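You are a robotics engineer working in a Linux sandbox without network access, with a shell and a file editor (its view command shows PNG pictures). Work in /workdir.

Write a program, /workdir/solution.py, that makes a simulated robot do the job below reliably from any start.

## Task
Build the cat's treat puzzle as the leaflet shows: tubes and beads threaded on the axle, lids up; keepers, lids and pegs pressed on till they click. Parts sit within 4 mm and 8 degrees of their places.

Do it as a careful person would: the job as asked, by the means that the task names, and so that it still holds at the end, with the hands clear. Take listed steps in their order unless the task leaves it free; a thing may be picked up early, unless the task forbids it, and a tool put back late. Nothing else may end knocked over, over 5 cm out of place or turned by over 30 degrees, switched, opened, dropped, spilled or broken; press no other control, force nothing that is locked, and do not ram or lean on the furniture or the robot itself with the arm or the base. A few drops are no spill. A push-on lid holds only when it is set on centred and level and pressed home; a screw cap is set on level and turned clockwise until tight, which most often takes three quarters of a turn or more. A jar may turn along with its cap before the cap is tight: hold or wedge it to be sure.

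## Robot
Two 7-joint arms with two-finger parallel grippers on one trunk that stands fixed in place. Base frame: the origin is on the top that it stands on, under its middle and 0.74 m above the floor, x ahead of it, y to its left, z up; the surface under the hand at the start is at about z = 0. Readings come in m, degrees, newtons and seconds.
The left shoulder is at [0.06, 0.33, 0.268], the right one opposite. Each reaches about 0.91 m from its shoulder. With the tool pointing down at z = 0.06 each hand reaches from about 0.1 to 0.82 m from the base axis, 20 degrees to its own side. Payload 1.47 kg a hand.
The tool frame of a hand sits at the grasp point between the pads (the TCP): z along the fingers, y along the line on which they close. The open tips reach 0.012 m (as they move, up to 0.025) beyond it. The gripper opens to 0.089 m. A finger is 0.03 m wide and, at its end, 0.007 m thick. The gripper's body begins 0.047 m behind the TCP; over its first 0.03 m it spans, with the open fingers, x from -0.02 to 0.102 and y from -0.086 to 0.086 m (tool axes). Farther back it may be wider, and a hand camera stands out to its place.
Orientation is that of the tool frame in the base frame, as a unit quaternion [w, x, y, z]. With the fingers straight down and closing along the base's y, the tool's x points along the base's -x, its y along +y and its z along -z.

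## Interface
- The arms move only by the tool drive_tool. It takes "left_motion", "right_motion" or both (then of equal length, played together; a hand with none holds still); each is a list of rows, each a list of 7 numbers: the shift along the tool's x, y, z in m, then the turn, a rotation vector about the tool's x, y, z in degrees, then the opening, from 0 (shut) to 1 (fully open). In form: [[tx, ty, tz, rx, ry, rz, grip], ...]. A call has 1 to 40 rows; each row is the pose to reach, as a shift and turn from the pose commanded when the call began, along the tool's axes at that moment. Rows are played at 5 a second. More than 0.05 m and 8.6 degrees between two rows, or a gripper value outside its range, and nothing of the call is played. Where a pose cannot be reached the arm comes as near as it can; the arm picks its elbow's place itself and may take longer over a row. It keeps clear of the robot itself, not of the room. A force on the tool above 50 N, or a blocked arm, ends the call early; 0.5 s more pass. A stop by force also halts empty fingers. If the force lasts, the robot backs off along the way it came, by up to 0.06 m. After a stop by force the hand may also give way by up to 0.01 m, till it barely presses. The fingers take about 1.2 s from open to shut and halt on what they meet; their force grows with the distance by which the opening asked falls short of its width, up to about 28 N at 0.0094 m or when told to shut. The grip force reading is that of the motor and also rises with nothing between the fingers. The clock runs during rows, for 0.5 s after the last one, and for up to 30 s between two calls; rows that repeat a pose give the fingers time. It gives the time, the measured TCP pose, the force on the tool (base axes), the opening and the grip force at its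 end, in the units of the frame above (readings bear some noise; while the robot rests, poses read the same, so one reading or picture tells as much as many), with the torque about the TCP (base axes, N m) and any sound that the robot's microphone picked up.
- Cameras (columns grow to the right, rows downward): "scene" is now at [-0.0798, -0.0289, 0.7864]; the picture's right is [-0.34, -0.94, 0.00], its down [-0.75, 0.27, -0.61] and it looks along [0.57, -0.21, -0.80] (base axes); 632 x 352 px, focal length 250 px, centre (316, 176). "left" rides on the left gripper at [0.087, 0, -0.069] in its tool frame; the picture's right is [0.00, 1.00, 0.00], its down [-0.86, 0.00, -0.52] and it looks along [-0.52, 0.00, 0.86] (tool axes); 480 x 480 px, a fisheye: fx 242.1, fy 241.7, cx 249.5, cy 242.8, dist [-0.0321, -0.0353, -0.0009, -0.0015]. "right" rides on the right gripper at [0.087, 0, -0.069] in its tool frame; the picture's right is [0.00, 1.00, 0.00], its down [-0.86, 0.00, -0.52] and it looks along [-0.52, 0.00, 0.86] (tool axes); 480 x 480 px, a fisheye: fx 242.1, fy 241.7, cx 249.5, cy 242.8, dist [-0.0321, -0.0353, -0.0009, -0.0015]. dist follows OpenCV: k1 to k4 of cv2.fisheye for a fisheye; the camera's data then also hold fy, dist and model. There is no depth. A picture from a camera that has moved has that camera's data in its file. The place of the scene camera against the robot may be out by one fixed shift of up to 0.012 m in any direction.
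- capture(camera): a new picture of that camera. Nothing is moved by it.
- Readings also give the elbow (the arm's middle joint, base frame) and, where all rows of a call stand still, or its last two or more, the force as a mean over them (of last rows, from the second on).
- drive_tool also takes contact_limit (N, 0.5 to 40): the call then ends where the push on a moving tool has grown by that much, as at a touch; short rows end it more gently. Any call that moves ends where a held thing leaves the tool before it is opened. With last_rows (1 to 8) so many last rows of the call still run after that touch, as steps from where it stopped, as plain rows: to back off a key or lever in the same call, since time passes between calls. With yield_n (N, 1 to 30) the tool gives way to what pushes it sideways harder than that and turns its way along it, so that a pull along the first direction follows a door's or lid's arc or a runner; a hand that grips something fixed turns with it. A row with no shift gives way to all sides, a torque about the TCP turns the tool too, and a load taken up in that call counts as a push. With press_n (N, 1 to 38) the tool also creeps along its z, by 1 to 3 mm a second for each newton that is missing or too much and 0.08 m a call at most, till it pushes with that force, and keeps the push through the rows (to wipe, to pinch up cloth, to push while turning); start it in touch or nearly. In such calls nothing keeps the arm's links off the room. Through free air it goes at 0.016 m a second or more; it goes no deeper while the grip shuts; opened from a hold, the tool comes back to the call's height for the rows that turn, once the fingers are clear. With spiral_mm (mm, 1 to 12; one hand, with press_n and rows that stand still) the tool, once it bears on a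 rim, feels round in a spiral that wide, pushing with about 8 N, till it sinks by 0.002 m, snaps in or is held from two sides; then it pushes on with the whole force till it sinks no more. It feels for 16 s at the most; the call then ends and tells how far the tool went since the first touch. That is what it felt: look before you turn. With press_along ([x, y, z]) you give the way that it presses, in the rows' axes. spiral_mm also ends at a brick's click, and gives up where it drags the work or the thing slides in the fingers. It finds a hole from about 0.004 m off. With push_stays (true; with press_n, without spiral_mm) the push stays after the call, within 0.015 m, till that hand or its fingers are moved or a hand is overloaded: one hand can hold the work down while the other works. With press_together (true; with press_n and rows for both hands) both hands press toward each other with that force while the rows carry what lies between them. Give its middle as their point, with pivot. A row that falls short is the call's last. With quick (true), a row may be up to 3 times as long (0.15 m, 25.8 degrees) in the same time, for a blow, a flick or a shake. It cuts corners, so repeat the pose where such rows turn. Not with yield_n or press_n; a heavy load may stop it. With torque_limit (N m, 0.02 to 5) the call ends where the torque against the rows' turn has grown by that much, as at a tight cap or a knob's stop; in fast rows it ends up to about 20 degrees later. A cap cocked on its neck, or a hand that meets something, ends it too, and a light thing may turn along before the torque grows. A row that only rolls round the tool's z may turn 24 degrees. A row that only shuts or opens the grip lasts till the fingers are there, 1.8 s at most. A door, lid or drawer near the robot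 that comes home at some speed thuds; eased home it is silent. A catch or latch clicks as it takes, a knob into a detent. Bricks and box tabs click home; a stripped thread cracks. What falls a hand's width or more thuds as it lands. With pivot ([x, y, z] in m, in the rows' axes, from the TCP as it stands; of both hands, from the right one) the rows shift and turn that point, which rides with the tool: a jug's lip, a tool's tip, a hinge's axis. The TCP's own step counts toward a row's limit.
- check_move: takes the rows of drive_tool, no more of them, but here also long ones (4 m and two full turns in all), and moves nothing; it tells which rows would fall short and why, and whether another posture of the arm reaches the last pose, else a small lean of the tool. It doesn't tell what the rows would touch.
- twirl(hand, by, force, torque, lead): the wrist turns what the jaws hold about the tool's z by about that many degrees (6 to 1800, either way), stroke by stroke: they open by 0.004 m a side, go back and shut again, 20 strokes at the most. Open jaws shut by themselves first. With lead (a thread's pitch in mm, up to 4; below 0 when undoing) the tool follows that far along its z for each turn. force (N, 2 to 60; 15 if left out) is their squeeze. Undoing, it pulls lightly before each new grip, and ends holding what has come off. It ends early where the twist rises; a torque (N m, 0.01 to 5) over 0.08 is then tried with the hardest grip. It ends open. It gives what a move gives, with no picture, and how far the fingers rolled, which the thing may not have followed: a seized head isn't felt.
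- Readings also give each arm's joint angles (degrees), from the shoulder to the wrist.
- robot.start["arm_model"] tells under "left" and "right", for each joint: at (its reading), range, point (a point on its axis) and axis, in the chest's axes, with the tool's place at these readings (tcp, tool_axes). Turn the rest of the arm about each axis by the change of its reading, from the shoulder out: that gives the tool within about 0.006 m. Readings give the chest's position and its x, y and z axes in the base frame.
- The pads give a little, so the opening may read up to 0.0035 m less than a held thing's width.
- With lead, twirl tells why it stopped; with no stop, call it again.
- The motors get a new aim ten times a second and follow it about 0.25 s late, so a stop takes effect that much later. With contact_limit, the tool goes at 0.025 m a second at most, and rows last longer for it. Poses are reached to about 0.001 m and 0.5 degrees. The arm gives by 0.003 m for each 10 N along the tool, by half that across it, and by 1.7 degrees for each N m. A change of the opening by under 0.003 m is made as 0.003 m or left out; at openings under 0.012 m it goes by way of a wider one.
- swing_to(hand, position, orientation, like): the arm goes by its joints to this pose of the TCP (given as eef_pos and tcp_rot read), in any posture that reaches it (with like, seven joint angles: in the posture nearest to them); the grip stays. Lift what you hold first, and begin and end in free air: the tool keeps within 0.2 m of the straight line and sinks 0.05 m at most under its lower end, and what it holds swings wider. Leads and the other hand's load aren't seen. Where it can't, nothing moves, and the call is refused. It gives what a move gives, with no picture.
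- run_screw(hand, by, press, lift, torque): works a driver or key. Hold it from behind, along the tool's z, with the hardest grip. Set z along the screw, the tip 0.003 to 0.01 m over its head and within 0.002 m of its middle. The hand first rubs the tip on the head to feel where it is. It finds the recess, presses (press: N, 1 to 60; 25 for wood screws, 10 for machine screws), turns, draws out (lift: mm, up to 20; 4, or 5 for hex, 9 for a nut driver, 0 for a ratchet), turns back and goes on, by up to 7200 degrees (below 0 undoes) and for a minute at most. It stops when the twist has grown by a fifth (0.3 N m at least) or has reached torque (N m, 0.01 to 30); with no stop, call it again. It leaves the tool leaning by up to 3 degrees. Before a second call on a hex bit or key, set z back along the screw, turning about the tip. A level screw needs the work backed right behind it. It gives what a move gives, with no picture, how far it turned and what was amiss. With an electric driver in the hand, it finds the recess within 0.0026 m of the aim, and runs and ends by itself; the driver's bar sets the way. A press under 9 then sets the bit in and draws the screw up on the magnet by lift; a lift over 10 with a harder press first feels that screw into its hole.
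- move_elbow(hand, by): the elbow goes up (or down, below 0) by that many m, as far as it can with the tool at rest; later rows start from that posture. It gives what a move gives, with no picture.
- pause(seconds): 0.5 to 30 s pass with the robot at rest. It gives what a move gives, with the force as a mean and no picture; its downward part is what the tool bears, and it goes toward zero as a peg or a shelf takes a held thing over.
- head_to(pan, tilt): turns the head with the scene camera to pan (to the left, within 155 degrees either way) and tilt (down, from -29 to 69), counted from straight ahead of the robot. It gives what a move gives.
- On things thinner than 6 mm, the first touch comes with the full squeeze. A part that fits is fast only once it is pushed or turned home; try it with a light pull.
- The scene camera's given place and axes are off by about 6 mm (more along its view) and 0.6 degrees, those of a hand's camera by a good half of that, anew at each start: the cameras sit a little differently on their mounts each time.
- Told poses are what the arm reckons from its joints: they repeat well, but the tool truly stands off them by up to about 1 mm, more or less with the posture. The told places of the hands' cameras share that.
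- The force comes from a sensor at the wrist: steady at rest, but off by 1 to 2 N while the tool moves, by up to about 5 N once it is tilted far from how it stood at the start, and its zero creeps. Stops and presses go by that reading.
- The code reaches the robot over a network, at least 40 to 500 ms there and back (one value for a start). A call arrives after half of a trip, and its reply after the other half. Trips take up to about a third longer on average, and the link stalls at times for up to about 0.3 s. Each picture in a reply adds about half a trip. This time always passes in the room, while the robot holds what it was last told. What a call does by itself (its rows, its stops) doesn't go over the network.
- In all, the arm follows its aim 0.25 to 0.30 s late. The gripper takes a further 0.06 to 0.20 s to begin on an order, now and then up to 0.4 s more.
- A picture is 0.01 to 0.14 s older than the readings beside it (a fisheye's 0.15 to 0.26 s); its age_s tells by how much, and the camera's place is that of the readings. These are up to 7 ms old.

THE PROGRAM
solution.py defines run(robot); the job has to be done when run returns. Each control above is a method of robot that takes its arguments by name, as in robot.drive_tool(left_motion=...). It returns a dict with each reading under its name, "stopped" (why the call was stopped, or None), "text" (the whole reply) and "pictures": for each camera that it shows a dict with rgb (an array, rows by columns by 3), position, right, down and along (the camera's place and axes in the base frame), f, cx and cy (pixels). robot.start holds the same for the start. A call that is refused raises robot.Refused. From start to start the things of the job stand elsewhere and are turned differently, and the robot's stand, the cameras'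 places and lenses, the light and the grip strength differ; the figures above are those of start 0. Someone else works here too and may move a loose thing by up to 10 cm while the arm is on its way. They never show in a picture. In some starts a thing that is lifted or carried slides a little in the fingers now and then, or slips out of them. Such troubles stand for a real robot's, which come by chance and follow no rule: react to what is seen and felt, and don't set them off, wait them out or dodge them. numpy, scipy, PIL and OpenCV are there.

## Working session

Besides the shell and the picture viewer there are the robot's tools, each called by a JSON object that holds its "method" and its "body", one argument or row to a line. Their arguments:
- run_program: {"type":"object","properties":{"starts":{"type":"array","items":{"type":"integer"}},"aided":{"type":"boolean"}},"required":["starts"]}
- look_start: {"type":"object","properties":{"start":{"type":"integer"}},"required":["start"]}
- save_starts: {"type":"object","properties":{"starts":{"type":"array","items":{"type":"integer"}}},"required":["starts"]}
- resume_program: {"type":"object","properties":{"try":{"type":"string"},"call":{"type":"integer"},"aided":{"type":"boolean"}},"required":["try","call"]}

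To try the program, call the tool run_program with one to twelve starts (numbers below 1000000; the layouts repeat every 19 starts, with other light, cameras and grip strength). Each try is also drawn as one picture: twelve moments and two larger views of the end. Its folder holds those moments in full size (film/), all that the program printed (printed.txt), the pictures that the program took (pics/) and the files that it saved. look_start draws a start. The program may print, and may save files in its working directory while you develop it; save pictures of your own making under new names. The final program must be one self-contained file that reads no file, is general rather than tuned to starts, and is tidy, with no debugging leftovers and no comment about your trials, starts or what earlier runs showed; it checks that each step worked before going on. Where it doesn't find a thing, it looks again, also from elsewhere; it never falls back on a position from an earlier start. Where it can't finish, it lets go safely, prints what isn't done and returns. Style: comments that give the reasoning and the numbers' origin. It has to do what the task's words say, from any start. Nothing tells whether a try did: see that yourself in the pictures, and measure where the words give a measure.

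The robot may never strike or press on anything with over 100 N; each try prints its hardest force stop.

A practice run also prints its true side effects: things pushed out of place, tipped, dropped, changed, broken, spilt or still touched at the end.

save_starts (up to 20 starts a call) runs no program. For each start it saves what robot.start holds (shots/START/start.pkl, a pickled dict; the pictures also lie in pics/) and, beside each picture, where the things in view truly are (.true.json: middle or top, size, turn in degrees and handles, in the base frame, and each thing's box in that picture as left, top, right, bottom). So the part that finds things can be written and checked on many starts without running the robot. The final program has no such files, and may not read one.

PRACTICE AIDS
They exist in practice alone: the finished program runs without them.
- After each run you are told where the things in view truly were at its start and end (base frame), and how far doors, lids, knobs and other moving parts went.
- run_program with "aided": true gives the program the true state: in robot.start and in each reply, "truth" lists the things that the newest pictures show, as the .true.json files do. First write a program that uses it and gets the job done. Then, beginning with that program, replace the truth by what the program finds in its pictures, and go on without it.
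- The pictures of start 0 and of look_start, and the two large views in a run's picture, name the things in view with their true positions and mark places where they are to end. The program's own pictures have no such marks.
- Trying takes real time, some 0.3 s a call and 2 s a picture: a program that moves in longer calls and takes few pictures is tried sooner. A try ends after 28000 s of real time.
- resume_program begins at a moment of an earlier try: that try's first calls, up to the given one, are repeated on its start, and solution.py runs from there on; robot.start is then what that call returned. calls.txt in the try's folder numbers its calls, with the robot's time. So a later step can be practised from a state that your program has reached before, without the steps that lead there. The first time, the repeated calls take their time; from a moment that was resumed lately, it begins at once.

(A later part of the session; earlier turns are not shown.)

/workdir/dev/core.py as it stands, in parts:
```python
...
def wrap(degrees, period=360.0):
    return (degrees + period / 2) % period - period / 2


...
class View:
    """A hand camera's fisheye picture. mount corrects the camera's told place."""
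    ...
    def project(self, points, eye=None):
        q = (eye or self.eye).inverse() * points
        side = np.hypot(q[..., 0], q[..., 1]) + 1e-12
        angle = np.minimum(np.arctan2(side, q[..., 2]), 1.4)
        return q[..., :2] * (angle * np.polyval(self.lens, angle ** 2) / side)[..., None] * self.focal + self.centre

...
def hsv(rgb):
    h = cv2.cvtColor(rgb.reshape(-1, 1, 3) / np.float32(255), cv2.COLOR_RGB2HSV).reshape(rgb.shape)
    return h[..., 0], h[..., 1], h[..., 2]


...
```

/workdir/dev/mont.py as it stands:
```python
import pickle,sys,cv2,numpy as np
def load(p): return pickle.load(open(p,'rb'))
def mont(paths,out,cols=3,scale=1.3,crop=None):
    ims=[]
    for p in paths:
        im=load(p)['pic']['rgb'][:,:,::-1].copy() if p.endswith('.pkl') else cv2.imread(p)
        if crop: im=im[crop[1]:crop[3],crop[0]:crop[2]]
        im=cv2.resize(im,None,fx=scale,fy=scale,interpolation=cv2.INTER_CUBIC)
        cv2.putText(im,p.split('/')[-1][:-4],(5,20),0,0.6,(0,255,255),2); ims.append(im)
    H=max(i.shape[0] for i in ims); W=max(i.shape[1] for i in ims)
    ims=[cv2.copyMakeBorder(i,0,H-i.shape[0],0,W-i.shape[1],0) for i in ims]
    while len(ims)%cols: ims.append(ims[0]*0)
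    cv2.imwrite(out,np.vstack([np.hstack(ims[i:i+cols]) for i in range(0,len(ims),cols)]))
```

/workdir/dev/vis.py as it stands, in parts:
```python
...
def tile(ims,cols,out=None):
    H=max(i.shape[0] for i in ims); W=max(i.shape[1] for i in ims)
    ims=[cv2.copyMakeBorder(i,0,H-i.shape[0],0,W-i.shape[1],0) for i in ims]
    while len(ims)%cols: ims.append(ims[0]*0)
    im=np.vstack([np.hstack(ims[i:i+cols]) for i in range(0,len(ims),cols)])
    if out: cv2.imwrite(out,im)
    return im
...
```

```bash
cd /workdir; sed -E 's/ J \[[^]]*\]//' runs/006_start0/printed.txt | cut -c1-260
```

```text
plate r [ 0.5408 -0.225   0.0393]  F [-0.7  0.4  2.7] M [-0.06  0.1   0.  ] w 0.0 {'stopped': "stopped in row 1 (right hand): the force on the tool changed by as much as was asked; the commanded pose now lies on the row's line, as far along as the tool got", '
time: 16.4
left_eef_pos: [0.4197, 0.2198, 0.2796]
left_tcp_rot: [-0.002, 1.0, -0.001, 0.001]
left_wrist_force: [-0.1, -0.1, -0.2]
left_moment: [0.02, -0.01, 0.0]
left_gripper_width: 0.0887
left_gripper_force: 0.0
left_joint angles: [15.9, -19.7, 1.1, 128.2, 0.2, 71.5, 16.8]
left_elbow: [0.012, 0.342, 0.5619]
right_eef_pos: [0.5408, -0.225, 0.0393]
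right_tcp_rot: [0.001, 0.987, 0.16, 0.001]
right_wrist_force: [-0.7, 0.4, 2.7]
right_moment: [-0.06, 0.1, 0.0]
right_gripper_width: 0.0
right_gripper_force: 21.1
right_joint angles: [-1.7, 22.0, 14.1, 123.5, -9.3, 35.3, 0.7]
right_elbow: [0.2172, -0.3221, 0.5212]
right joints allow a turn about the tool's z of: [220.0, -210.0]
chest position: [0.0, 0.0, 0.2679]
chest axes: [[1.0, 0.0, 0.0], [0.0, 1.0, 0.0], [0.0, 0.0, 1.0]]
head pan, tilt: [-19.8, 52.7]
stopped in row 1 (right hand): the force on the tool changed by as much as was asked; the commanded pose now lies on the row's line, as far along as the tool got
 step0 r [ 0.5418 -0.2254  0.0393]  F [-1.1  0.4  2.6] M [-0.1   0.05  0.01] w 0.0 {'time': 17.7}
 step1 r [ 0.5419 -0.2254  0.0393]  F [-1.9  0.4  5.1] M [-0.12  0.1   0.01] w 0.0 {'time': 19.0}
 step2 r [ 0.5419 -0.2253  0.0393]  F [-3.3  0.1  7.2] M [-0.12  0.11  0.  ] w 0.0 {'time': 20.3}
table r [ 0.5999 -0.4001  0.0243]  F [-0.7  0.3  1.2] M [-0.06 -0.02  0.01] w 0.0 {'stopped': "stopped in row 1 (right hand): the force on the tool changed by as much as was asked; the commanded pose now lies on the row's line, as far along as the tool got", '
 step0 r [ 0.6001 -0.4001  0.0243]  F [-0.4  0.5  2.6] M [-0.07 -0.02  0.01] w 0.0 {'time': 28.4}
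 step1 r [ 0.6001 -0.4001  0.0243]  F [-1.9  0.7  5. ] M [-0.07  0.01 -0.01] w 0.0 {'time': 29.7}
 step2 r [ 0.6001 -0.4001  0.0243]  F [-3.1  0.9  7. ] M [-0.09  0.04  0.02] w 0.0 {'time': 31.0}
before r [ 0.4543 -0.6434  0.1278]  F [0.  0.3 0.8] M [-0.06 -0.01  0.  ] w 0.04 {'time': 41.6}
grip r [ 0.4544 -0.6435  0.1279]  F [-0.2  0.3  0.6] M [-0.08 -0.03  0.  ] w 0.0161 {'time': 43.3}
lifted r [ 0.4532 -0.6429  0.2004]  F [-0.2  0.3 -0.4] M [-0.06 -0.03  0.  ] w 0.0161 {'time': 46.7}
over r [ 0.5316 -0.3511  0.1664]  F [ 0.   0.2 -0.4] M [-0.04  0.    0.  ] w 0.0161 {'time': 52.0}
touch r [ 0.5302 -0.3507  0.12  ]  F [-0.1  0.2  0.3] M [-0.06 -0.05  0.01] w 0.0161 {'time': 55.0}
 step0 r [ 0.5306 -0.3506  0.1199]  F [-1.   0.5  4.2] M [-0.09  0.15 -0.01] w 0.0161 {'time': 56.3}
 step1 r [ 0.5307 -0.3507  0.1197]  F [-3.   0.3  8.3] M [-0.07  0.21  0.01] w 0.0161 {'time': 57.6}
 step2 r [ 0.5308 -0.3506  0.1197]  F [-4.4 -0.2 12.7] M [-0.14  0.39 -0.03] w 0.0161 {'time': 58.9}
 step3 r [ 0.531  -0.3507  0.1197]  F [-6.  -0.2 16. ] M [-0.09  0.39  0.  ] w 0.0161 {'time': 60.2}
 step4 r [ 0.5319 -0.3509  0.1197]  F [-5.7  0.1 18.2] M [-0.05  0.31  0.07] w 0.0161 {'time': 61.5}
 step5 r [ 0.5322 -0.3509  0.1196]  F [-6.9 -0.2 22.1] M [-0.06  0.41  0.03] w 0.0161 {'time': 62.9}
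let go r [ 0.5319 -0.3509  0.1196]  F [-0.2  0.2  0.1] M [-0.03 -0.04  0.  ] w 0.0403 {'time': 65.3}
before r [ 0.534  -0.6369  0.1283]  F [ 0.   0.3 -0.1] M [-0.06 -0.01  0.  ] w 0.0403 {'time': 74.6}
grip r [ 0.534  -0.6368  0.1283]  F [ 0.   0.5 -0.1] M [-0.04 -0.02  0.01] w 0.0161 {'time': 76.5}
lifted r [ 0.5333 -0.637   0.2001]  F [ 0.4  0.1 -0.5] M [-0.02  0.05  0.  ] w 0.0161 {'time': 79.9}
over r [ 0.4578 -0.1307  0.1664]  F [-0.1  0.1 -0.1] M [-0.02 -0.03 -0.01] w 0.0161 {'time': 86.2}
touch r [ 0.4588 -0.1313  0.1377]  F [-0.5  0.   0.7] M [-0.03 -0.03  0.  ] w 0.0161 {'stopped': "stopped in row 2 (right hand): the force on the tool changed by as much as was asked; the commanded pose now lies on the row's line, as far along as the tool got"
 step0 r [ 0.4591 -0.1312  0.1377]  F [-1.4 -0.6  4.2] M [-0.02  0.04  0.  ] w 0.0161 {'time': 90.1}
 step1 r [ 0.4595 -0.1313  0.1377]  F [-2.6 -0.5  7.8] M [0.01 0.13 0.01] w 0.0161 {'time': 91.4}
 step2 r [ 0.4594 -0.1312  0.1377]  F [-3.  -1.1 11.2] M [-0.03  0.18  0.01] w 0.0161 {'time': 92.7}
 step3 r [ 0.4598 -0.1309  0.1377]  F [-4.6 -1.9 15.3] M [-0.09  0.28  0.02] w 0.0161 {'time': 94.0}
 step4 r [ 0.4602 -0.1306  0.1377]  F [-5.4 -2.4 19. ] M [-0.11  0.33  0.02] w 0.0161 {'time': 95.3}
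 step5 r [ 0.4603 -0.1306  0.1377]  F [-5.3 -2.4 22. ] M [-0.11  0.36  0.02] w 0.0161 {'time': 96.6}
let go r [ 0.4603 -0.1307  0.1377]  F [-0.1  0.3 -0.1] M [-0.05 -0.03  0.  ] w 0.0403 {'time': 99.0}
before r [ 0.4356 -0.5185  0.0397]  F [0.  0.  0.2] M [-0.01  0.    0.  ] w 0.0403 {'time': 108.9}
grip r [ 0.4356 -0.5185  0.0397]  F [0.1 0.4 0.5] M [-0.04  0.01  0.  ] w 0.0208 {'time': 110.6}
peg r [ 0.4351 -0.5175  0.2205]  F [-0.3  0.4  0. ] M [-0.06 -0.06 -0.01] w 0.0208 {'time': 114.2}
touch r [ 0.6446 -0.318   0.0463]  F [-0.3 -0.1 -0.2] M [ 0.   -0.02  0.  ] w 0.0208 {'stopped': "stopped in row 2 (right hand): the force on the tool changed by as much as was asked; the commanded pose now lies on the row's line, as far along as the tool got"
 step0 r [ 0.645  -0.3179  0.0463]  F [0.5 0.  1.4] M [-0.01 -0.05 -0.01] w 0.0208 {'time': 122.6}
 step1 r [ 0.6451 -0.3179  0.0463]  F [-2.2 -0.1  5.6] M [0.01 0.02 0.  ] w 0.0208 {'time': 124.0}
 step2 r [ 0.6455 -0.3178  0.0466]  F [-2.9 -0.2  7.4] M [ 0.01  0.06 -0.01] w 0.0208 {'time': 125.4}
 step3 r [ 0.6455 -0.3178  0.0466]  F [-3.1 -0.6 10. ] M [-0.01  0.07  0.02] w 0.0208 {'time': 126.7}
 step4 r [ 0.6457 -0.3178  0.0466]  F [-3.9 -0.6 11.8] M [ 0.01  0.12 -0.01] w 0.0208 {'time': 128.0}
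 step5 r [ 0.6464 -0.3176  0.0464]  F [-5.5 -0.6 15. ] M [0.   0.11 0.  ] w 0.0208 {'time': 129.3}
 step6 r [ 0.6464 -0.3176  0.0464]  F [-5.3 -0.1 16.2] M [ 0.    0.11 -0.01] w 0.0208 {'time': 130.6}
 step7 r [ 0.6468 -0.3175  0.046 ]  F [-6.2  0.  19. ] M [0.   0.11 0.  ] w 0.0208 {'time': 131.9}
 step8 r [ 0.6472 -0.3176  0.0457]  F [-7.5  0.  21. ] M [-0.01  0.16  0.  ] w 0.0208 {'time': 133.3}
 step9 r [ 0.6479 -0.3173  0.0447]  F [-7.2  0.2 21.9] M [-0.03  0.17 -0.01] w 0.0208 {'time': 134.6}
 step10 r [ 0.6482 -0.3173  0.0438]  F [-6.8 -0.1 22.7] M [-0.06  0.18  0.  ] w 0.0208 {'time': 135.9}
 step11 r [ 0.6484 -0.3172  0.0429]  F [-6.6  0.6 22.9] M [0.01 0.15 0.  ] w 0.0208 {'time': 137.2}
before l [0.4299 0.0156 0.0363]  F [-0.2  0.  -0.4] M [0.01 0.   0.01] w 0.0304 {'time': 151.1}
grip l [0.4299 0.0156 0.0362]  F [-0.2  0.3 -0.4] M [-0.03  0.01  0.  ] w 0.0096 {'time': 152.8}
axle l [0.4305 0.0161 0.0598]  F [-0.3  0.  -0.9] M [ 0.01  0.01 -0.01] w 0.0096 {'time': 156.2}
axle l [0.43   0.0147 0.1997]  F [-0.3  0.  -0.9] M [-0.01  0.02  0.  ] w 0.0096 {'time': 160.6}
```

```bash
cd /workdir/dev; python3 - <<'E'
from mont import *
d='../runs/006_start0/'
for n in 'upin-1 upseat-1 upin1 pegin ax0'.split():
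    t=load(d+n+'.pkl')['truth']; print(n,[(x['centre'],x['yaw']) for x in t if 'base' in x['name']])
mont([d+n+'.pkl' for n in 'upin-1 upin1 pegin ax1 ax2 ax4'.split()],'../v/a.png',3,1.2)
E
```

```text
upin-1 [([0.594, -0.178, 0.02], 109.0)]
upseat-1 [([0.594, -0.177, 0.021], 109.0)]
upin1 [([0.594, -0.177, 0.021], 109.0)]
pegin [([0.594, -0.177, 0.021], 109.0)]
ax0 [([0.594, -0.177, 0.021], 109.0)]
```

View /workdir/v/a.png

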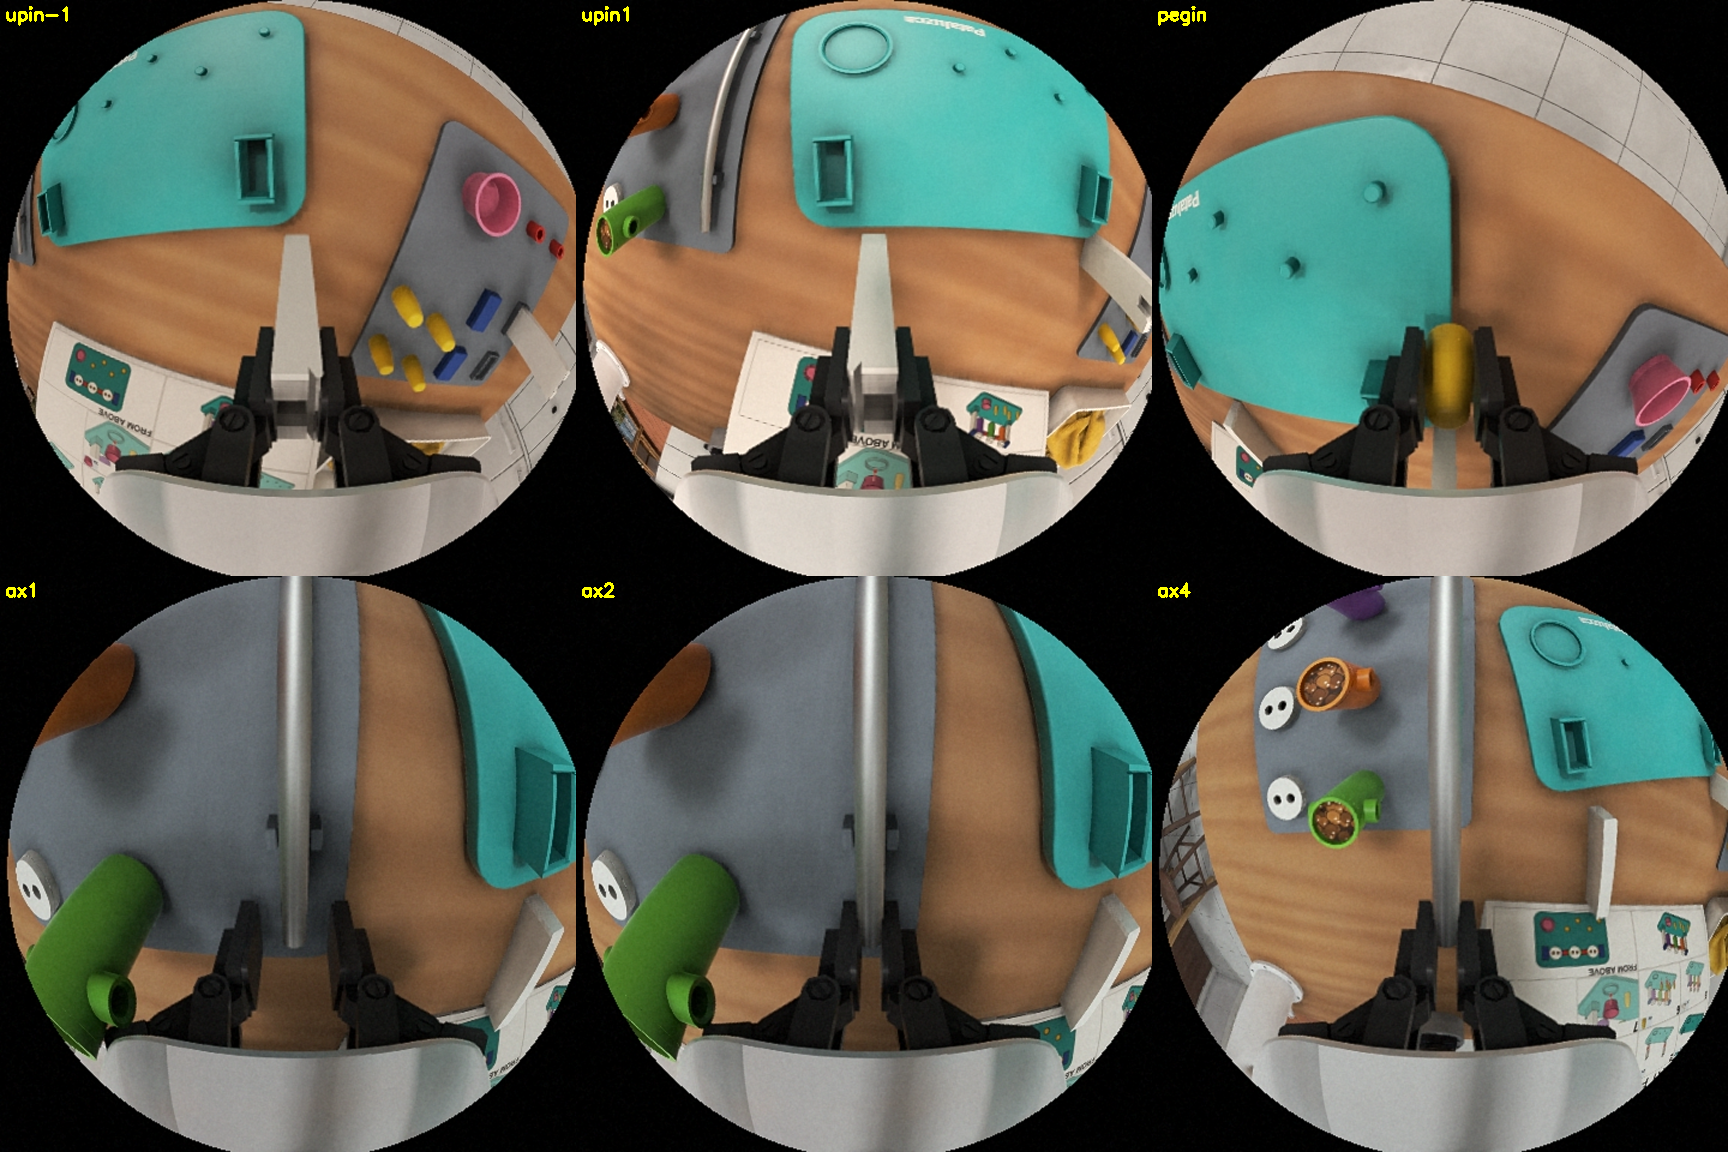

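{"method": "save_starts", "body": {
  "starts": [19,20,21,22,23,24,25,26,27,28,29,30,31,32,33,34,35,36,37,38]
}}

```text
shots/19: start.pkl, pics/000_scene.true.json, pics/000_right.true.json, pics/000_left.true.json
shots/20: start.pkl, pics/000_scene.true.json, pics/000_right.true.json, pics/000_left.true.json
shots/21: start.pkl, pics/000_scene.true.json, pics/000_right.true.json, pics/000_left.true.json
shots/22: start.pkl, pics/000_scene.true.json, pics/000_right.true.json, pics/000_left.true.json
shots/23: start.pkl, pics/000_scene.true.json, pics/000_right.true.json, pics/000_left.true.json
shots/24: start.pkl, pics/000_scene.true.json, pics/000_right.true.json, pics/000_left.true.json
shots/25: start.pkl, pics/000_scene.true.json, pics/000_right.true.json, pics/000_left.true.json
shots/26: start.pkl, pics/000_scene.true.json, pics/000_right.true.json, pics/000_left.true.json
shots/27: start.pkl, pics/000_scene.true.json, pics/000_right.true.json, pics/000_left.true.json
shots/28: start.pkl, pics/000_scene.true.json, pics/000_right.true.json, pics/000_left.true.json
shots/29: start.pkl, pics/000_scene.true.json, pics/000_right.true.json, pics/000_left.true.json
shots/30: start.pkl, pics/000_scene.true.json, pics/000_right.true.json, pics/000_left.true.json
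shots/31: start.pkl, pics/000_scene.true.json, pics/000_right.true.json, pics/000_left.true.json
shots/32: start.pkl, pics/000_scene.true.json, pics/000_right.true.json, pics/000_left.true.json
shots/33: start.pkl, pics/000_scene.true.json, pics/000_right.true.json, pics/000_left.true.json
shots/34: start.pkl, pics/000_scene.true.json, pics/000_right.true.json, pics/000_left.true.json
shots/35: start.pkl, pics/000_scene.true.json, pics/000_right.true.json, pics/000_left.true.json
shots/36: start.pkl, pics/000_scene.true.json, pics/000_right.true.json, pics/000_left.true.json
shots/37: start.pkl, pics/000_scene.true.json, pics/000_right.true.json, pics/000_left.true.json
shots/38: start.pkl, pics/000_scene.true.json, pics/000_right.true.json, pics/000_left.true.json
```

```bash
cd /workdir/dev && python3 - <<'E'
from vis import *
import json,collections
S=collections.defaultdict(list)
off={'cat puzzle base':(0,0,-.006),'upright':(0,0,.0),'orange treat tube':(0,0,-.01),'green treat tube':(0,0,-.01),'purple treat tube':(0,0,-.01)}
for s in range(39):
    d=pickle.load(open(f'../shots/{s}/start.pkl','rb'))
    for c in('left','right'):
        v=View(d['pictures'][c],np.zeros(6))
        th=json.load(open(f'../shots/{s}/pics/000_{c}.true.json'))['things']
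        pts=[(t['name'],np.array(t['centre'])+off.get(t['name'],0)) for t in th if 'box' in t]
        pts+=[('wood',np.array([0.36,y,0])) for y in(-.1,0,.1,-.3)]
        pts+=[('mat'+c,np.array(t['centre'])+[.045,0,-.008]) for t in th if t['name'] in('tube lid','axle keeper')]
        for n,p in pts:
            u=v.project(p)
            if np.linalg.norm(u-v.centre)>200 or u[1]>275: continue
            x,y=u.round().astype(int); S[n].append(np.median(v.rgb[y-1:y+2,x-1:x+2].reshape(-1,3),0))
for n,a in S.items():
    a=np.array(a,np.float32); h,s,v=hsv(a); m=np.degrees(np.angle(np.exp(1j*np.radians(h)).mean())); h=m+wrap(h-m)
    print(f'{n:20s}',len(a),'H',np.percentile(h,[2,10,50,90,98]).round(),'S',np.percentile(s,[2,10,50,90,98]).round(2),'V',np.percentile(v,[2,10,50,90,98]).round(2))
ims=[]
for s in range(19,39):
    d=pickle.load(open(f'../shots/{s}/start.pkl','rb')); im=cv2.resize(d['pictures']['left' if s%2 else 'right']['rgb'][20:400,:,::-1],None,fx=.78,fy=.78); cv2.putText(im,str(s),(5,25),0,0.8,(0,255,255),2); ims.append(im)
    if s<24: print(s,[ (k,d['pictures']['right'][k]) for k in('f','cx','cy')], d['pictures']['right']['position']-np.array(d['right_eef_pos']))
tile(ims,5,'../v/a.png')
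E
```

```text
cat puzzle base      74 H [169. 170. 176. 182. 184.] S [0.29 0.32 0.6  0.65 0.68] V [0.49 0.57 0.69 0.78 0.87]
axle                 63 H [-30.  27.  60. 207. 234.] S [0.01 0.01 0.04 0.09 0.13] V [0.36 0.42 0.63 0.86 0.96]
orange treat tube    46 H [22. 23. 24. 25. 26.] S [0.72 0.76 0.81 0.84 0.85] V [0.35 0.41 0.53 0.62 0.64]
green treat tube     48 H [ 26.  70.  89.  97. 102.] S [0.42 0.45 0.65 0.71 0.72] V [0.29 0.33 0.42 0.6  0.76]
tube lid             107 H [ 33.  38.  60. 181. 219.] S [0.   0.02 0.04 0.08 0.17] V [0.38 0.6  0.85 0.96 1.  ]
wood                 215 H [ 23.  25.  27.  33. 154.] S [0.12 0.41 0.49 0.54 0.56] V [0.37 0.47 0.64 0.76 0.83]
matleft              79 H [-331. -304. -155. -142.  -56.] S [0.01 0.02 0.09 0.22 0.41] V [0.45 0.47 0.59 0.69 0.73]
upright              69 H [ 10.  30.  45. 120. 191.] S [0.01 0.01 0.07 0.12 0.15] V [0.62 0.65 0.75 0.83 0.93]
spacer bead          19 H [1. 1. 3. 3. 4.] S [0.57 0.64 0.75 0.87 0.97] V [0.26 0.3  0.42 0.52 0.59]
paw cup              15 H [-19. -18. -14. -10. -10.] S [0.48 0.49 0.52 0.55 0.56] V [0.44 0.47 0.6  0.68 0.69]
axle keeper          71 H [-137. -137. -136. -135. -135.] S [0.58 0.6  0.64 0.69 0.7 ] V [0.34 0.44 0.53 0.62 0.71]
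maze peg             36 H [41. 42. 47. 51. 54.] S [0.7  0.74 0.84 0.86 0.87] V [0.56 0.61 0.71 0.84 0.92]
matright             87 H [-336. -302. -152. -142. -104.] S [0.02 0.03 0.13 0.65 0.81] V [0.36 0.39 0.47 0.56 0.61]
purple treat tube    11 H [-82. -80. -75. -70. -70.] S [0.46 0.47 0.48 0.51 0.52] V [0.28 0.29 0.33 0.37 0.41]
19 [('f', 242.1), ('cx', 249.5), ('cy', 242.8)] [-0.0857 -0.0007  0.069 ]
20 [('f', 242.1), ('cx', 249.5), ('cy', 242.8)] [-0.0868  0.0011  0.0691]
21 [('f', 242.1), ('cx', 249.5), ('cy', 242.8)] [-0.0879 -0.0006  0.0692]
22 [('f', 242.1), ('cx', 249.5), ('cy', 242.8)] [-0.0859  0.0008  0.0694]
23 [('f', 242.1), ('cx', 249.5), ('cy', 242.8)] [-0.0861  0.0007  0.0693]
```

View /workdir/v/a.png

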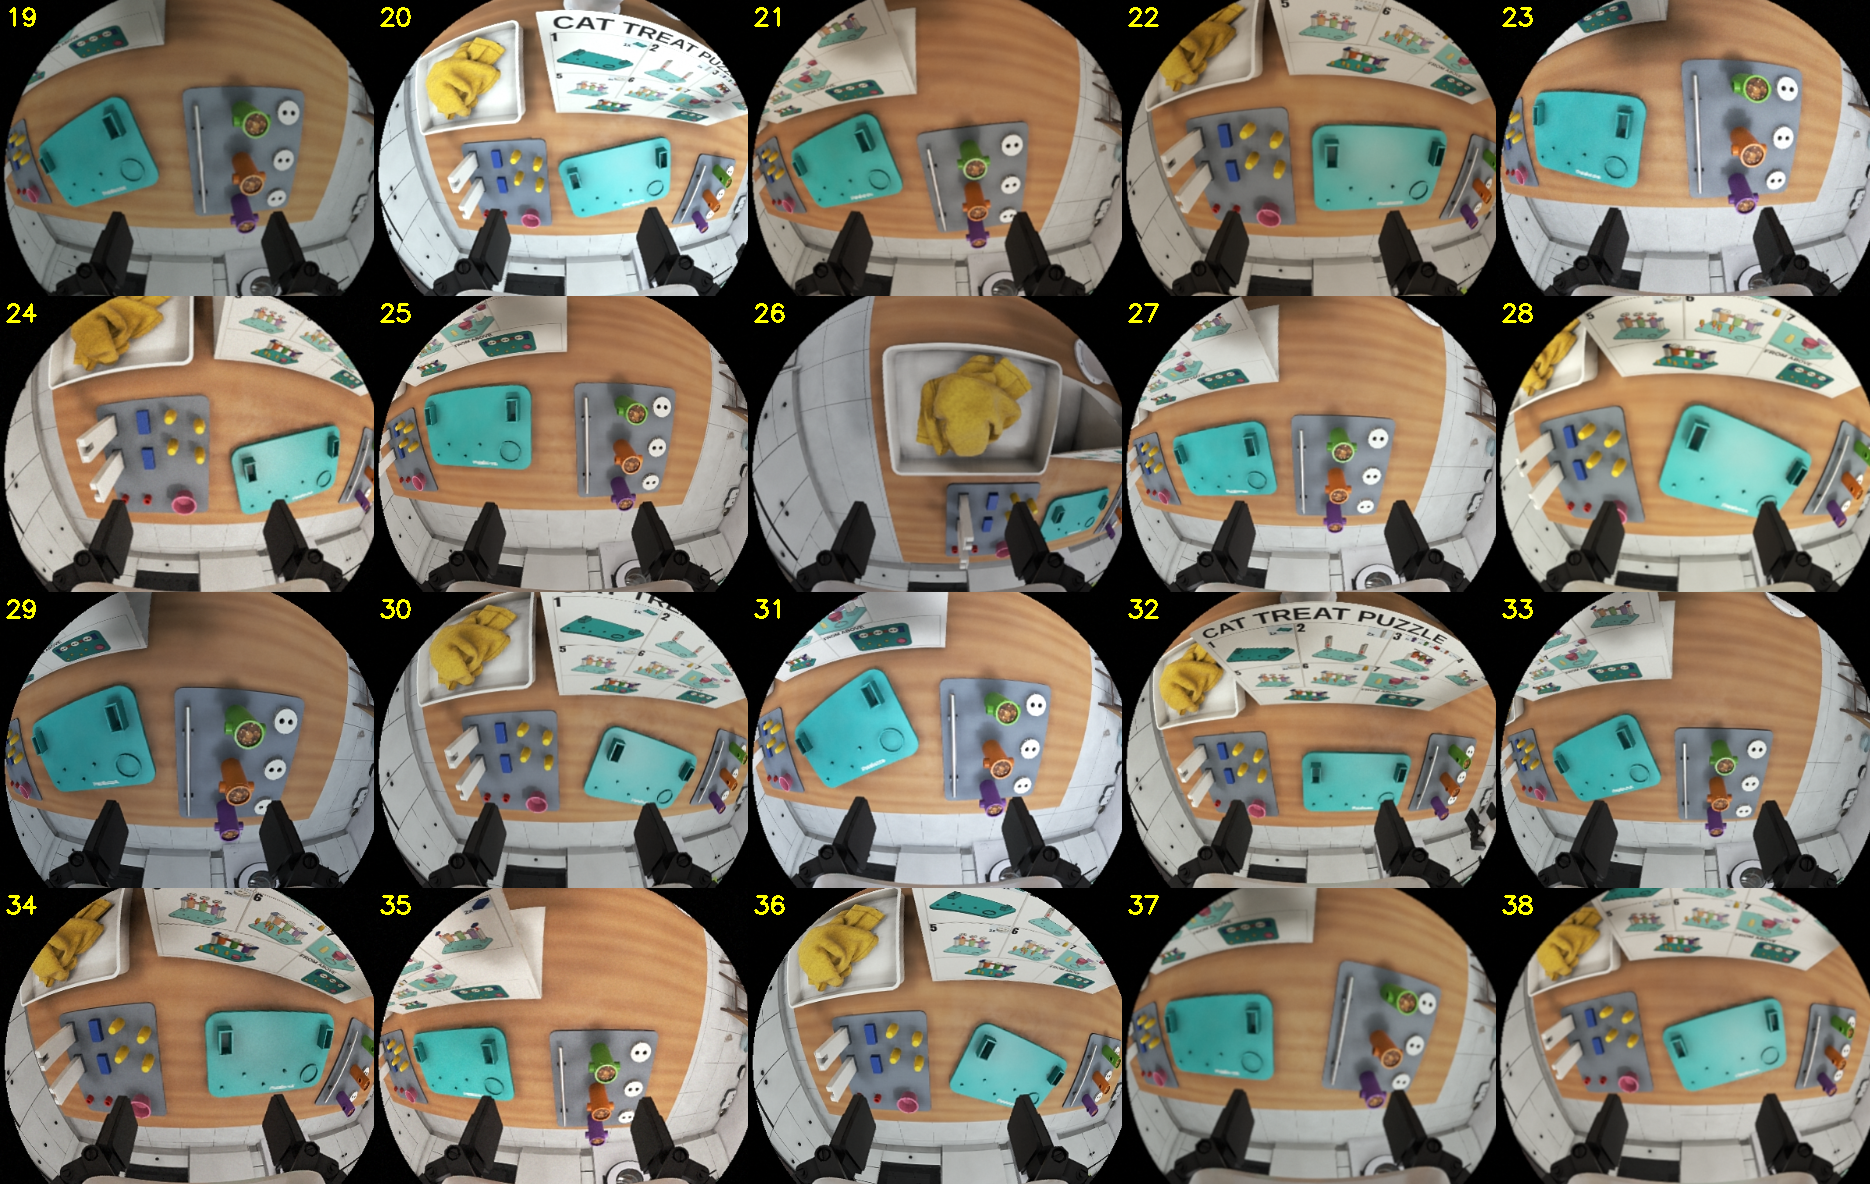

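```bash
cd /workdir/dev; wc -l *.py; cat core.py
```

```text
  243 core.py
   26 dbg.py
   13 e1.py
   33 e2.py
   35 e3.py
   28 e4.py
   25 kin.py
   39 lib0.py
   13 mont.py
  100 motion.py
   55 vis.py
  610 total
import numpy as np
import cv2
from scipy.optimize import least_squares
from scipy.spatial import ConvexHull
from scipy.spatial.transform import Rotation

MM = 0.001
X, Y, Z = np.eye(3)


# ---------------------------------------------------------------- geometry

def turn(axis, degrees):
    return Rotation.from_rotvec(np.asarray(axis) * np.radians(degrees)).as_matrix()


def nearest_rotation(m):
    u, _, v = np.linalg.svd(m)
    return u @ v


def wrap(degrees, period=360.0):
    return (degrees + period / 2) % period - period / 2


def unit(v):
    return v / np.linalg.norm(v, axis=-1, keepdims=True)


class Pose:
    """A rigid placement. a * b composes two; a * points places points."""

    def __init__(self, p=(0, 0, 0), R=np.eye(3)):
        self.p, self.R = np.array(p, float), np.array(R, float)

    def __mul__(self, other):
        if isinstance(other, Pose):
            return Pose(self.p + self.R @ other.p, self.R @ other.R)
        return np.asarray(other, float) @ self.R.T + self.p

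    def inverse(self):
        return Pose(-self.R.T @ self.p, self.R.T)

    def shifted(self, by):
        return Pose(self.p + by, self.R)

    def nudged(self, six):
        """Shifted and turned (rotation vector, radians) in its own axes."""
        return self * Pose(six[:3], Rotation.from_rotvec(six[3:]).as_matrix())

    @property
    def yaw(self):
        return np.degrees(np.arctan2(self.R[1, 0], self.R[0, 0]))

    @property
    def tilt(self):
        return np.degrees(np.arccos(np.clip(self.R[2, 2], -1, 1)))


def standing(p, yaw=0.0):
    return Pose(p, turn(Z, yaw))


class Solid:
    """A convex piece of a part, from its corner points in mm."""

    def __init__(self, corners):
        self.corners = np.array(corners, float) * MM
        hull = ConvexHull(self.corners)
        self.faces = hull.equations
        self.planes = np.unique(self.faces.round(7), axis=0)
        edges = [(i, j, *np.delete(hull.simplices[i], k))
                 for i, beside in enumerate(hull.neighbors) for k, j in enumerate(beside)
                 if i < j and self.faces[i, :3] @ self.faces[j, :3] < 0.99999]
        self.edges = np.array(edges)

    def rim(self, eye, spacing):
        """Points on the outline as seen from eye, and the way out of it at each."""
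        facing = self.faces[:, :3] @ eye + self.faces[:, 3] > 0
        edges = self.edges[facing[self.edges[:, 0]] != facing[self.edges[:, 1]]]
        a, b = self.corners[edges[:, 2]], self.corners[edges[:, 3]]
        out = unit(np.cross(a - eye, b - a))
        out *= np.sign(((a - self.corners.mean(0)) * out).sum(1))[:, None]
        length = np.linalg.norm(b - a, axis=1)
        end = np.cumsum(length)
        at = np.arange(spacing / 2, length.sum(), spacing)
        i = np.searchsorted(end, at)
        return b[i] + (a - b)[i] * ((end[i] - at) / length[i])[:, None], out[i]

    def blocks(self, eye, points, reach=np.inf):
        """Which lines of sight from eye through points meet the solid (reach 1: before the point)."""
        height = self.planes[:, :3] @ eye + self.planes[:, 3]
        rate = (points - eye) @ self.planes[:, :3].T + 1e-12
        t = -height / rate
        enter = np.where(rate < 0, t, 0).max(1, initial=0)
        leave = np.where(rate > 0, t, reach).min(1, initial=reach)
        return enter < leave


def box(x, y, z):
    return Solid([(a, b, c) for a in x for b in y for c in z])


def lathe(profile, axis=2, at=(0, 0, 0)):
    """A round solid from (place along the axis, radius) pairs."""
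    a = np.radians(np.arange(0, 360, 10))
    rings = np.vstack([np.c_[r * np.cos(a), r * np.sin(a), np.full(len(a), h)] for h, r in profile])
    return Solid(np.roll(rings, axis - 2, axis=1) + at)


def slab(length, width, radius, heights):
    """A plate with rounded corners."""
    a = np.radians(np.linspace(0, 90, 10))
    return Solid([(i * (length / 2 - radius + radius * c), j * (width / 2 - radius + radius * s), h)
                  for c, s in zip(np.cos(a), np.sin(a)) for i in (-1, 1) for j in (-1, 1) for h in heights])


# ---------------------------------------------------------------- pictures

class View:
    """A hand camera's fisheye picture. mount corrects the camera's told place."""

    def __init__(self, picture, mount):
        self.rgb = picture["rgb"].astype(np.float32)
        axes = np.array([picture["right"], picture["down"], picture["along"]]).T
        self.told = Pose(picture["position"], nearest_rotation(axes))
        self.focal = np.array([picture["f"], picture["fy"]])
        self.centre = np.array([picture["cx"], picture["cy"]])
        self.lens = np.r_[picture["dist"][::-1], 1.0]
        self.mount = mount
        self.screens = []

    @property
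    def eye(self):
        return self.told.nudged(self.mount)

    def project(self, points, eye=None):
        q = (eye or self.eye).inverse() * points
        side = np.hypot(q[..., 0], q[..., 1]) + 1e-12
        angle = np.minimum(np.arctan2(side, q[..., 2]), 1.4)
        return q[..., :2] * (angle * np.polyval(self.lens, angle ** 2) / side)[..., None] * self.focal + self.centre

    def rays(self, pixels):
        q = (np.asarray(pixels, float) - self.centre) / self.focal
        bent = np.hypot(q[..., 0], q[..., 1]) + 1e-12
        angle = bent
        for _ in range(10):
            angle = bent / np.polyval(self.lens, np.minimum(angle, 1.4) ** 2)
        return np.concatenate([q * (np.sin(angle) / bent)[..., None], np.cos(angle)[..., None]], -1) @ self.eye.R.T

    def at_height(self, pixels, z):
        rays, eye = self.rays(pixels), self.eye.p
        return eye + rays * ((z - eye[2]) / np.minimum(rays[..., 2], -1e-3))[..., None]

    def sample(self, pixels):
        p = pixels.astype(np.float32).reshape(len(pixels), -1, 2)
        return cv2.remap(self.rgb, p[..., 0], p[..., 1], cv2.INTER_LINEAR).reshape(*pixels.shape[:-1], 3)

    def shows(self, points):
        """Which points lie inside the picture's circle and are not behind a screen such as the hand."""
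        eye = self.eye
        pixels = self.project(points, eye)
        shown = (np.linalg.norm(pixels - self.centre, axis=1) < 232) & (abs(pixels - 239.5) < 235).all(1)
        for solids, pose in self.screens:
            back = pose.inverse()
            for solid in solids:
                shown &= ~solid.blocks(back * eye.p, back * points, 1.0)
        return shown


def hsv(rgb):
    h = cv2.cvtColor(rgb.reshape(-1, 1, 3) / np.float32(255), cv2.COLOR_RGB2HSV).reshape(rgb.shape)
    return h[..., 0], h[..., 1], h[..., 2]


def ramp(x, low, high):
    return np.clip((x - low) / (high - low), 0, 1)


def tint(hue, spread, saturation):
    """A soft test for a colour: hue within spread degrees, saturated at least so much, not black."""
    def test(rgb):
        h, s, v = hsv(rgb)
        return (ramp(abs(wrap(h - hue)), spread + 5, spread - 5) * ramp(s, saturation - 0.08, saturation + 0.08)
                * ramp(v, 0.06, 0.14))
    return test


class Part:
    def __init__(self, name, solids, colour):
        self.name, self.solids, self.colour = name, solids, colour

    def outline(self, view, pose):
        """Points of the outline in the part's frame, their pixels and the outward normals there."""
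        eye = pose.inverse() * view.eye.p
        spacing = 2.5 * np.linalg.norm(eye - self.solids[0].corners.mean(0)) / view.focal[0]
        points, outs = [], []
        for solid in self.solids:
            p, out = solid.rim(eye, spacing)
            free = np.ones(len(p), bool)
            for other in self.solids:
                if other is not solid:
                    free &= ~other.blocks(eye, p + out * spacing * 0.4)
            points.append(p[free])
            outs.append(out[free])
        points, outs = np.vstack(points), np.vstack(outs)
        shown = view.shows(pose * points)
        points, outs = points[shown], outs[shown]
        pixels = view.project(pose * points)
        along = view.project(pose * (points + 1e-4 * unit(np.cross(points - eye, outs)))) - pixels
        normals = unit(along[:, ::-1] * (1, -1))
        normals *= np.sign(((view.project(pose * (points + 1e-4 * outs)) - pixels) * normals).sum(1))[:, None]
        return points, pixels, normals

    def edges(self, view, pose, reach):
        """Where the picture shows the outline, searched reach pixels to either side of the model's."""
        points, pixels, normals = self.outline(view, pose)
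        if not len(points):
            return points, pixels, normals, 0
        steps = np.arange(-reach - 4, reach + 4.1, 0.5)
        line = pixels[:, None] + normals[:, None] * steps[:, None]
        aside = normals[:, None, ::-1] * (0.8, -0.8)
        strip = (view.sample(line - aside) + view.sample(line) + view.sample(line + aside)) / 3
        window = np.lib.stride_tricks.sliding_window_view
        own = window(self.colour(strip), 17, axis=1)
        colours = window(strip, 17, axis=1)
        change = np.linalg.norm(colours[..., 5:8].mean(-1) - colours[..., 9:12].mean(-1), axis=-1)
        drop = own[..., 3:7].mean(-1) - own[..., 10:14].mean(-1)
        merit = drop * np.sqrt(change) * (1 - 0.4 * (steps[8:-8] / reach) ** 2)
        rows, best = np.arange(len(points)), merit.argmax(1)
        # Blur mixes the colours of both sides; the edge lies where the mix is even.
        profile = colours[rows, best]
        inner, outer = profile[..., 3:6].mean(-1), profile[..., 11:14].mean(-1)
        span = inner - outer
        share = ((profile[..., 5:12] - outer[..., None]) * span[..., None]).sum(1) / ((span ** 2).sum(1)[:, None] + 1)
        offset = steps[8:-8][best] + 0.5 * np.clip(share, -0.2, 1.2).sum(1) - 1.75
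        seen = (drop[rows, best] > 0.3) & (np.linalg.norm(span, axis=1) > 12)
        return points[seen], (pixels + normals * offset[:, None])[seen], normals[seen], len(points)


def misfit(view, eye, pose, edges):
    points, pixels, normals, _ = edges
    return ((view.project(pose * points, eye) - pixels) * normals).sum(1)
```

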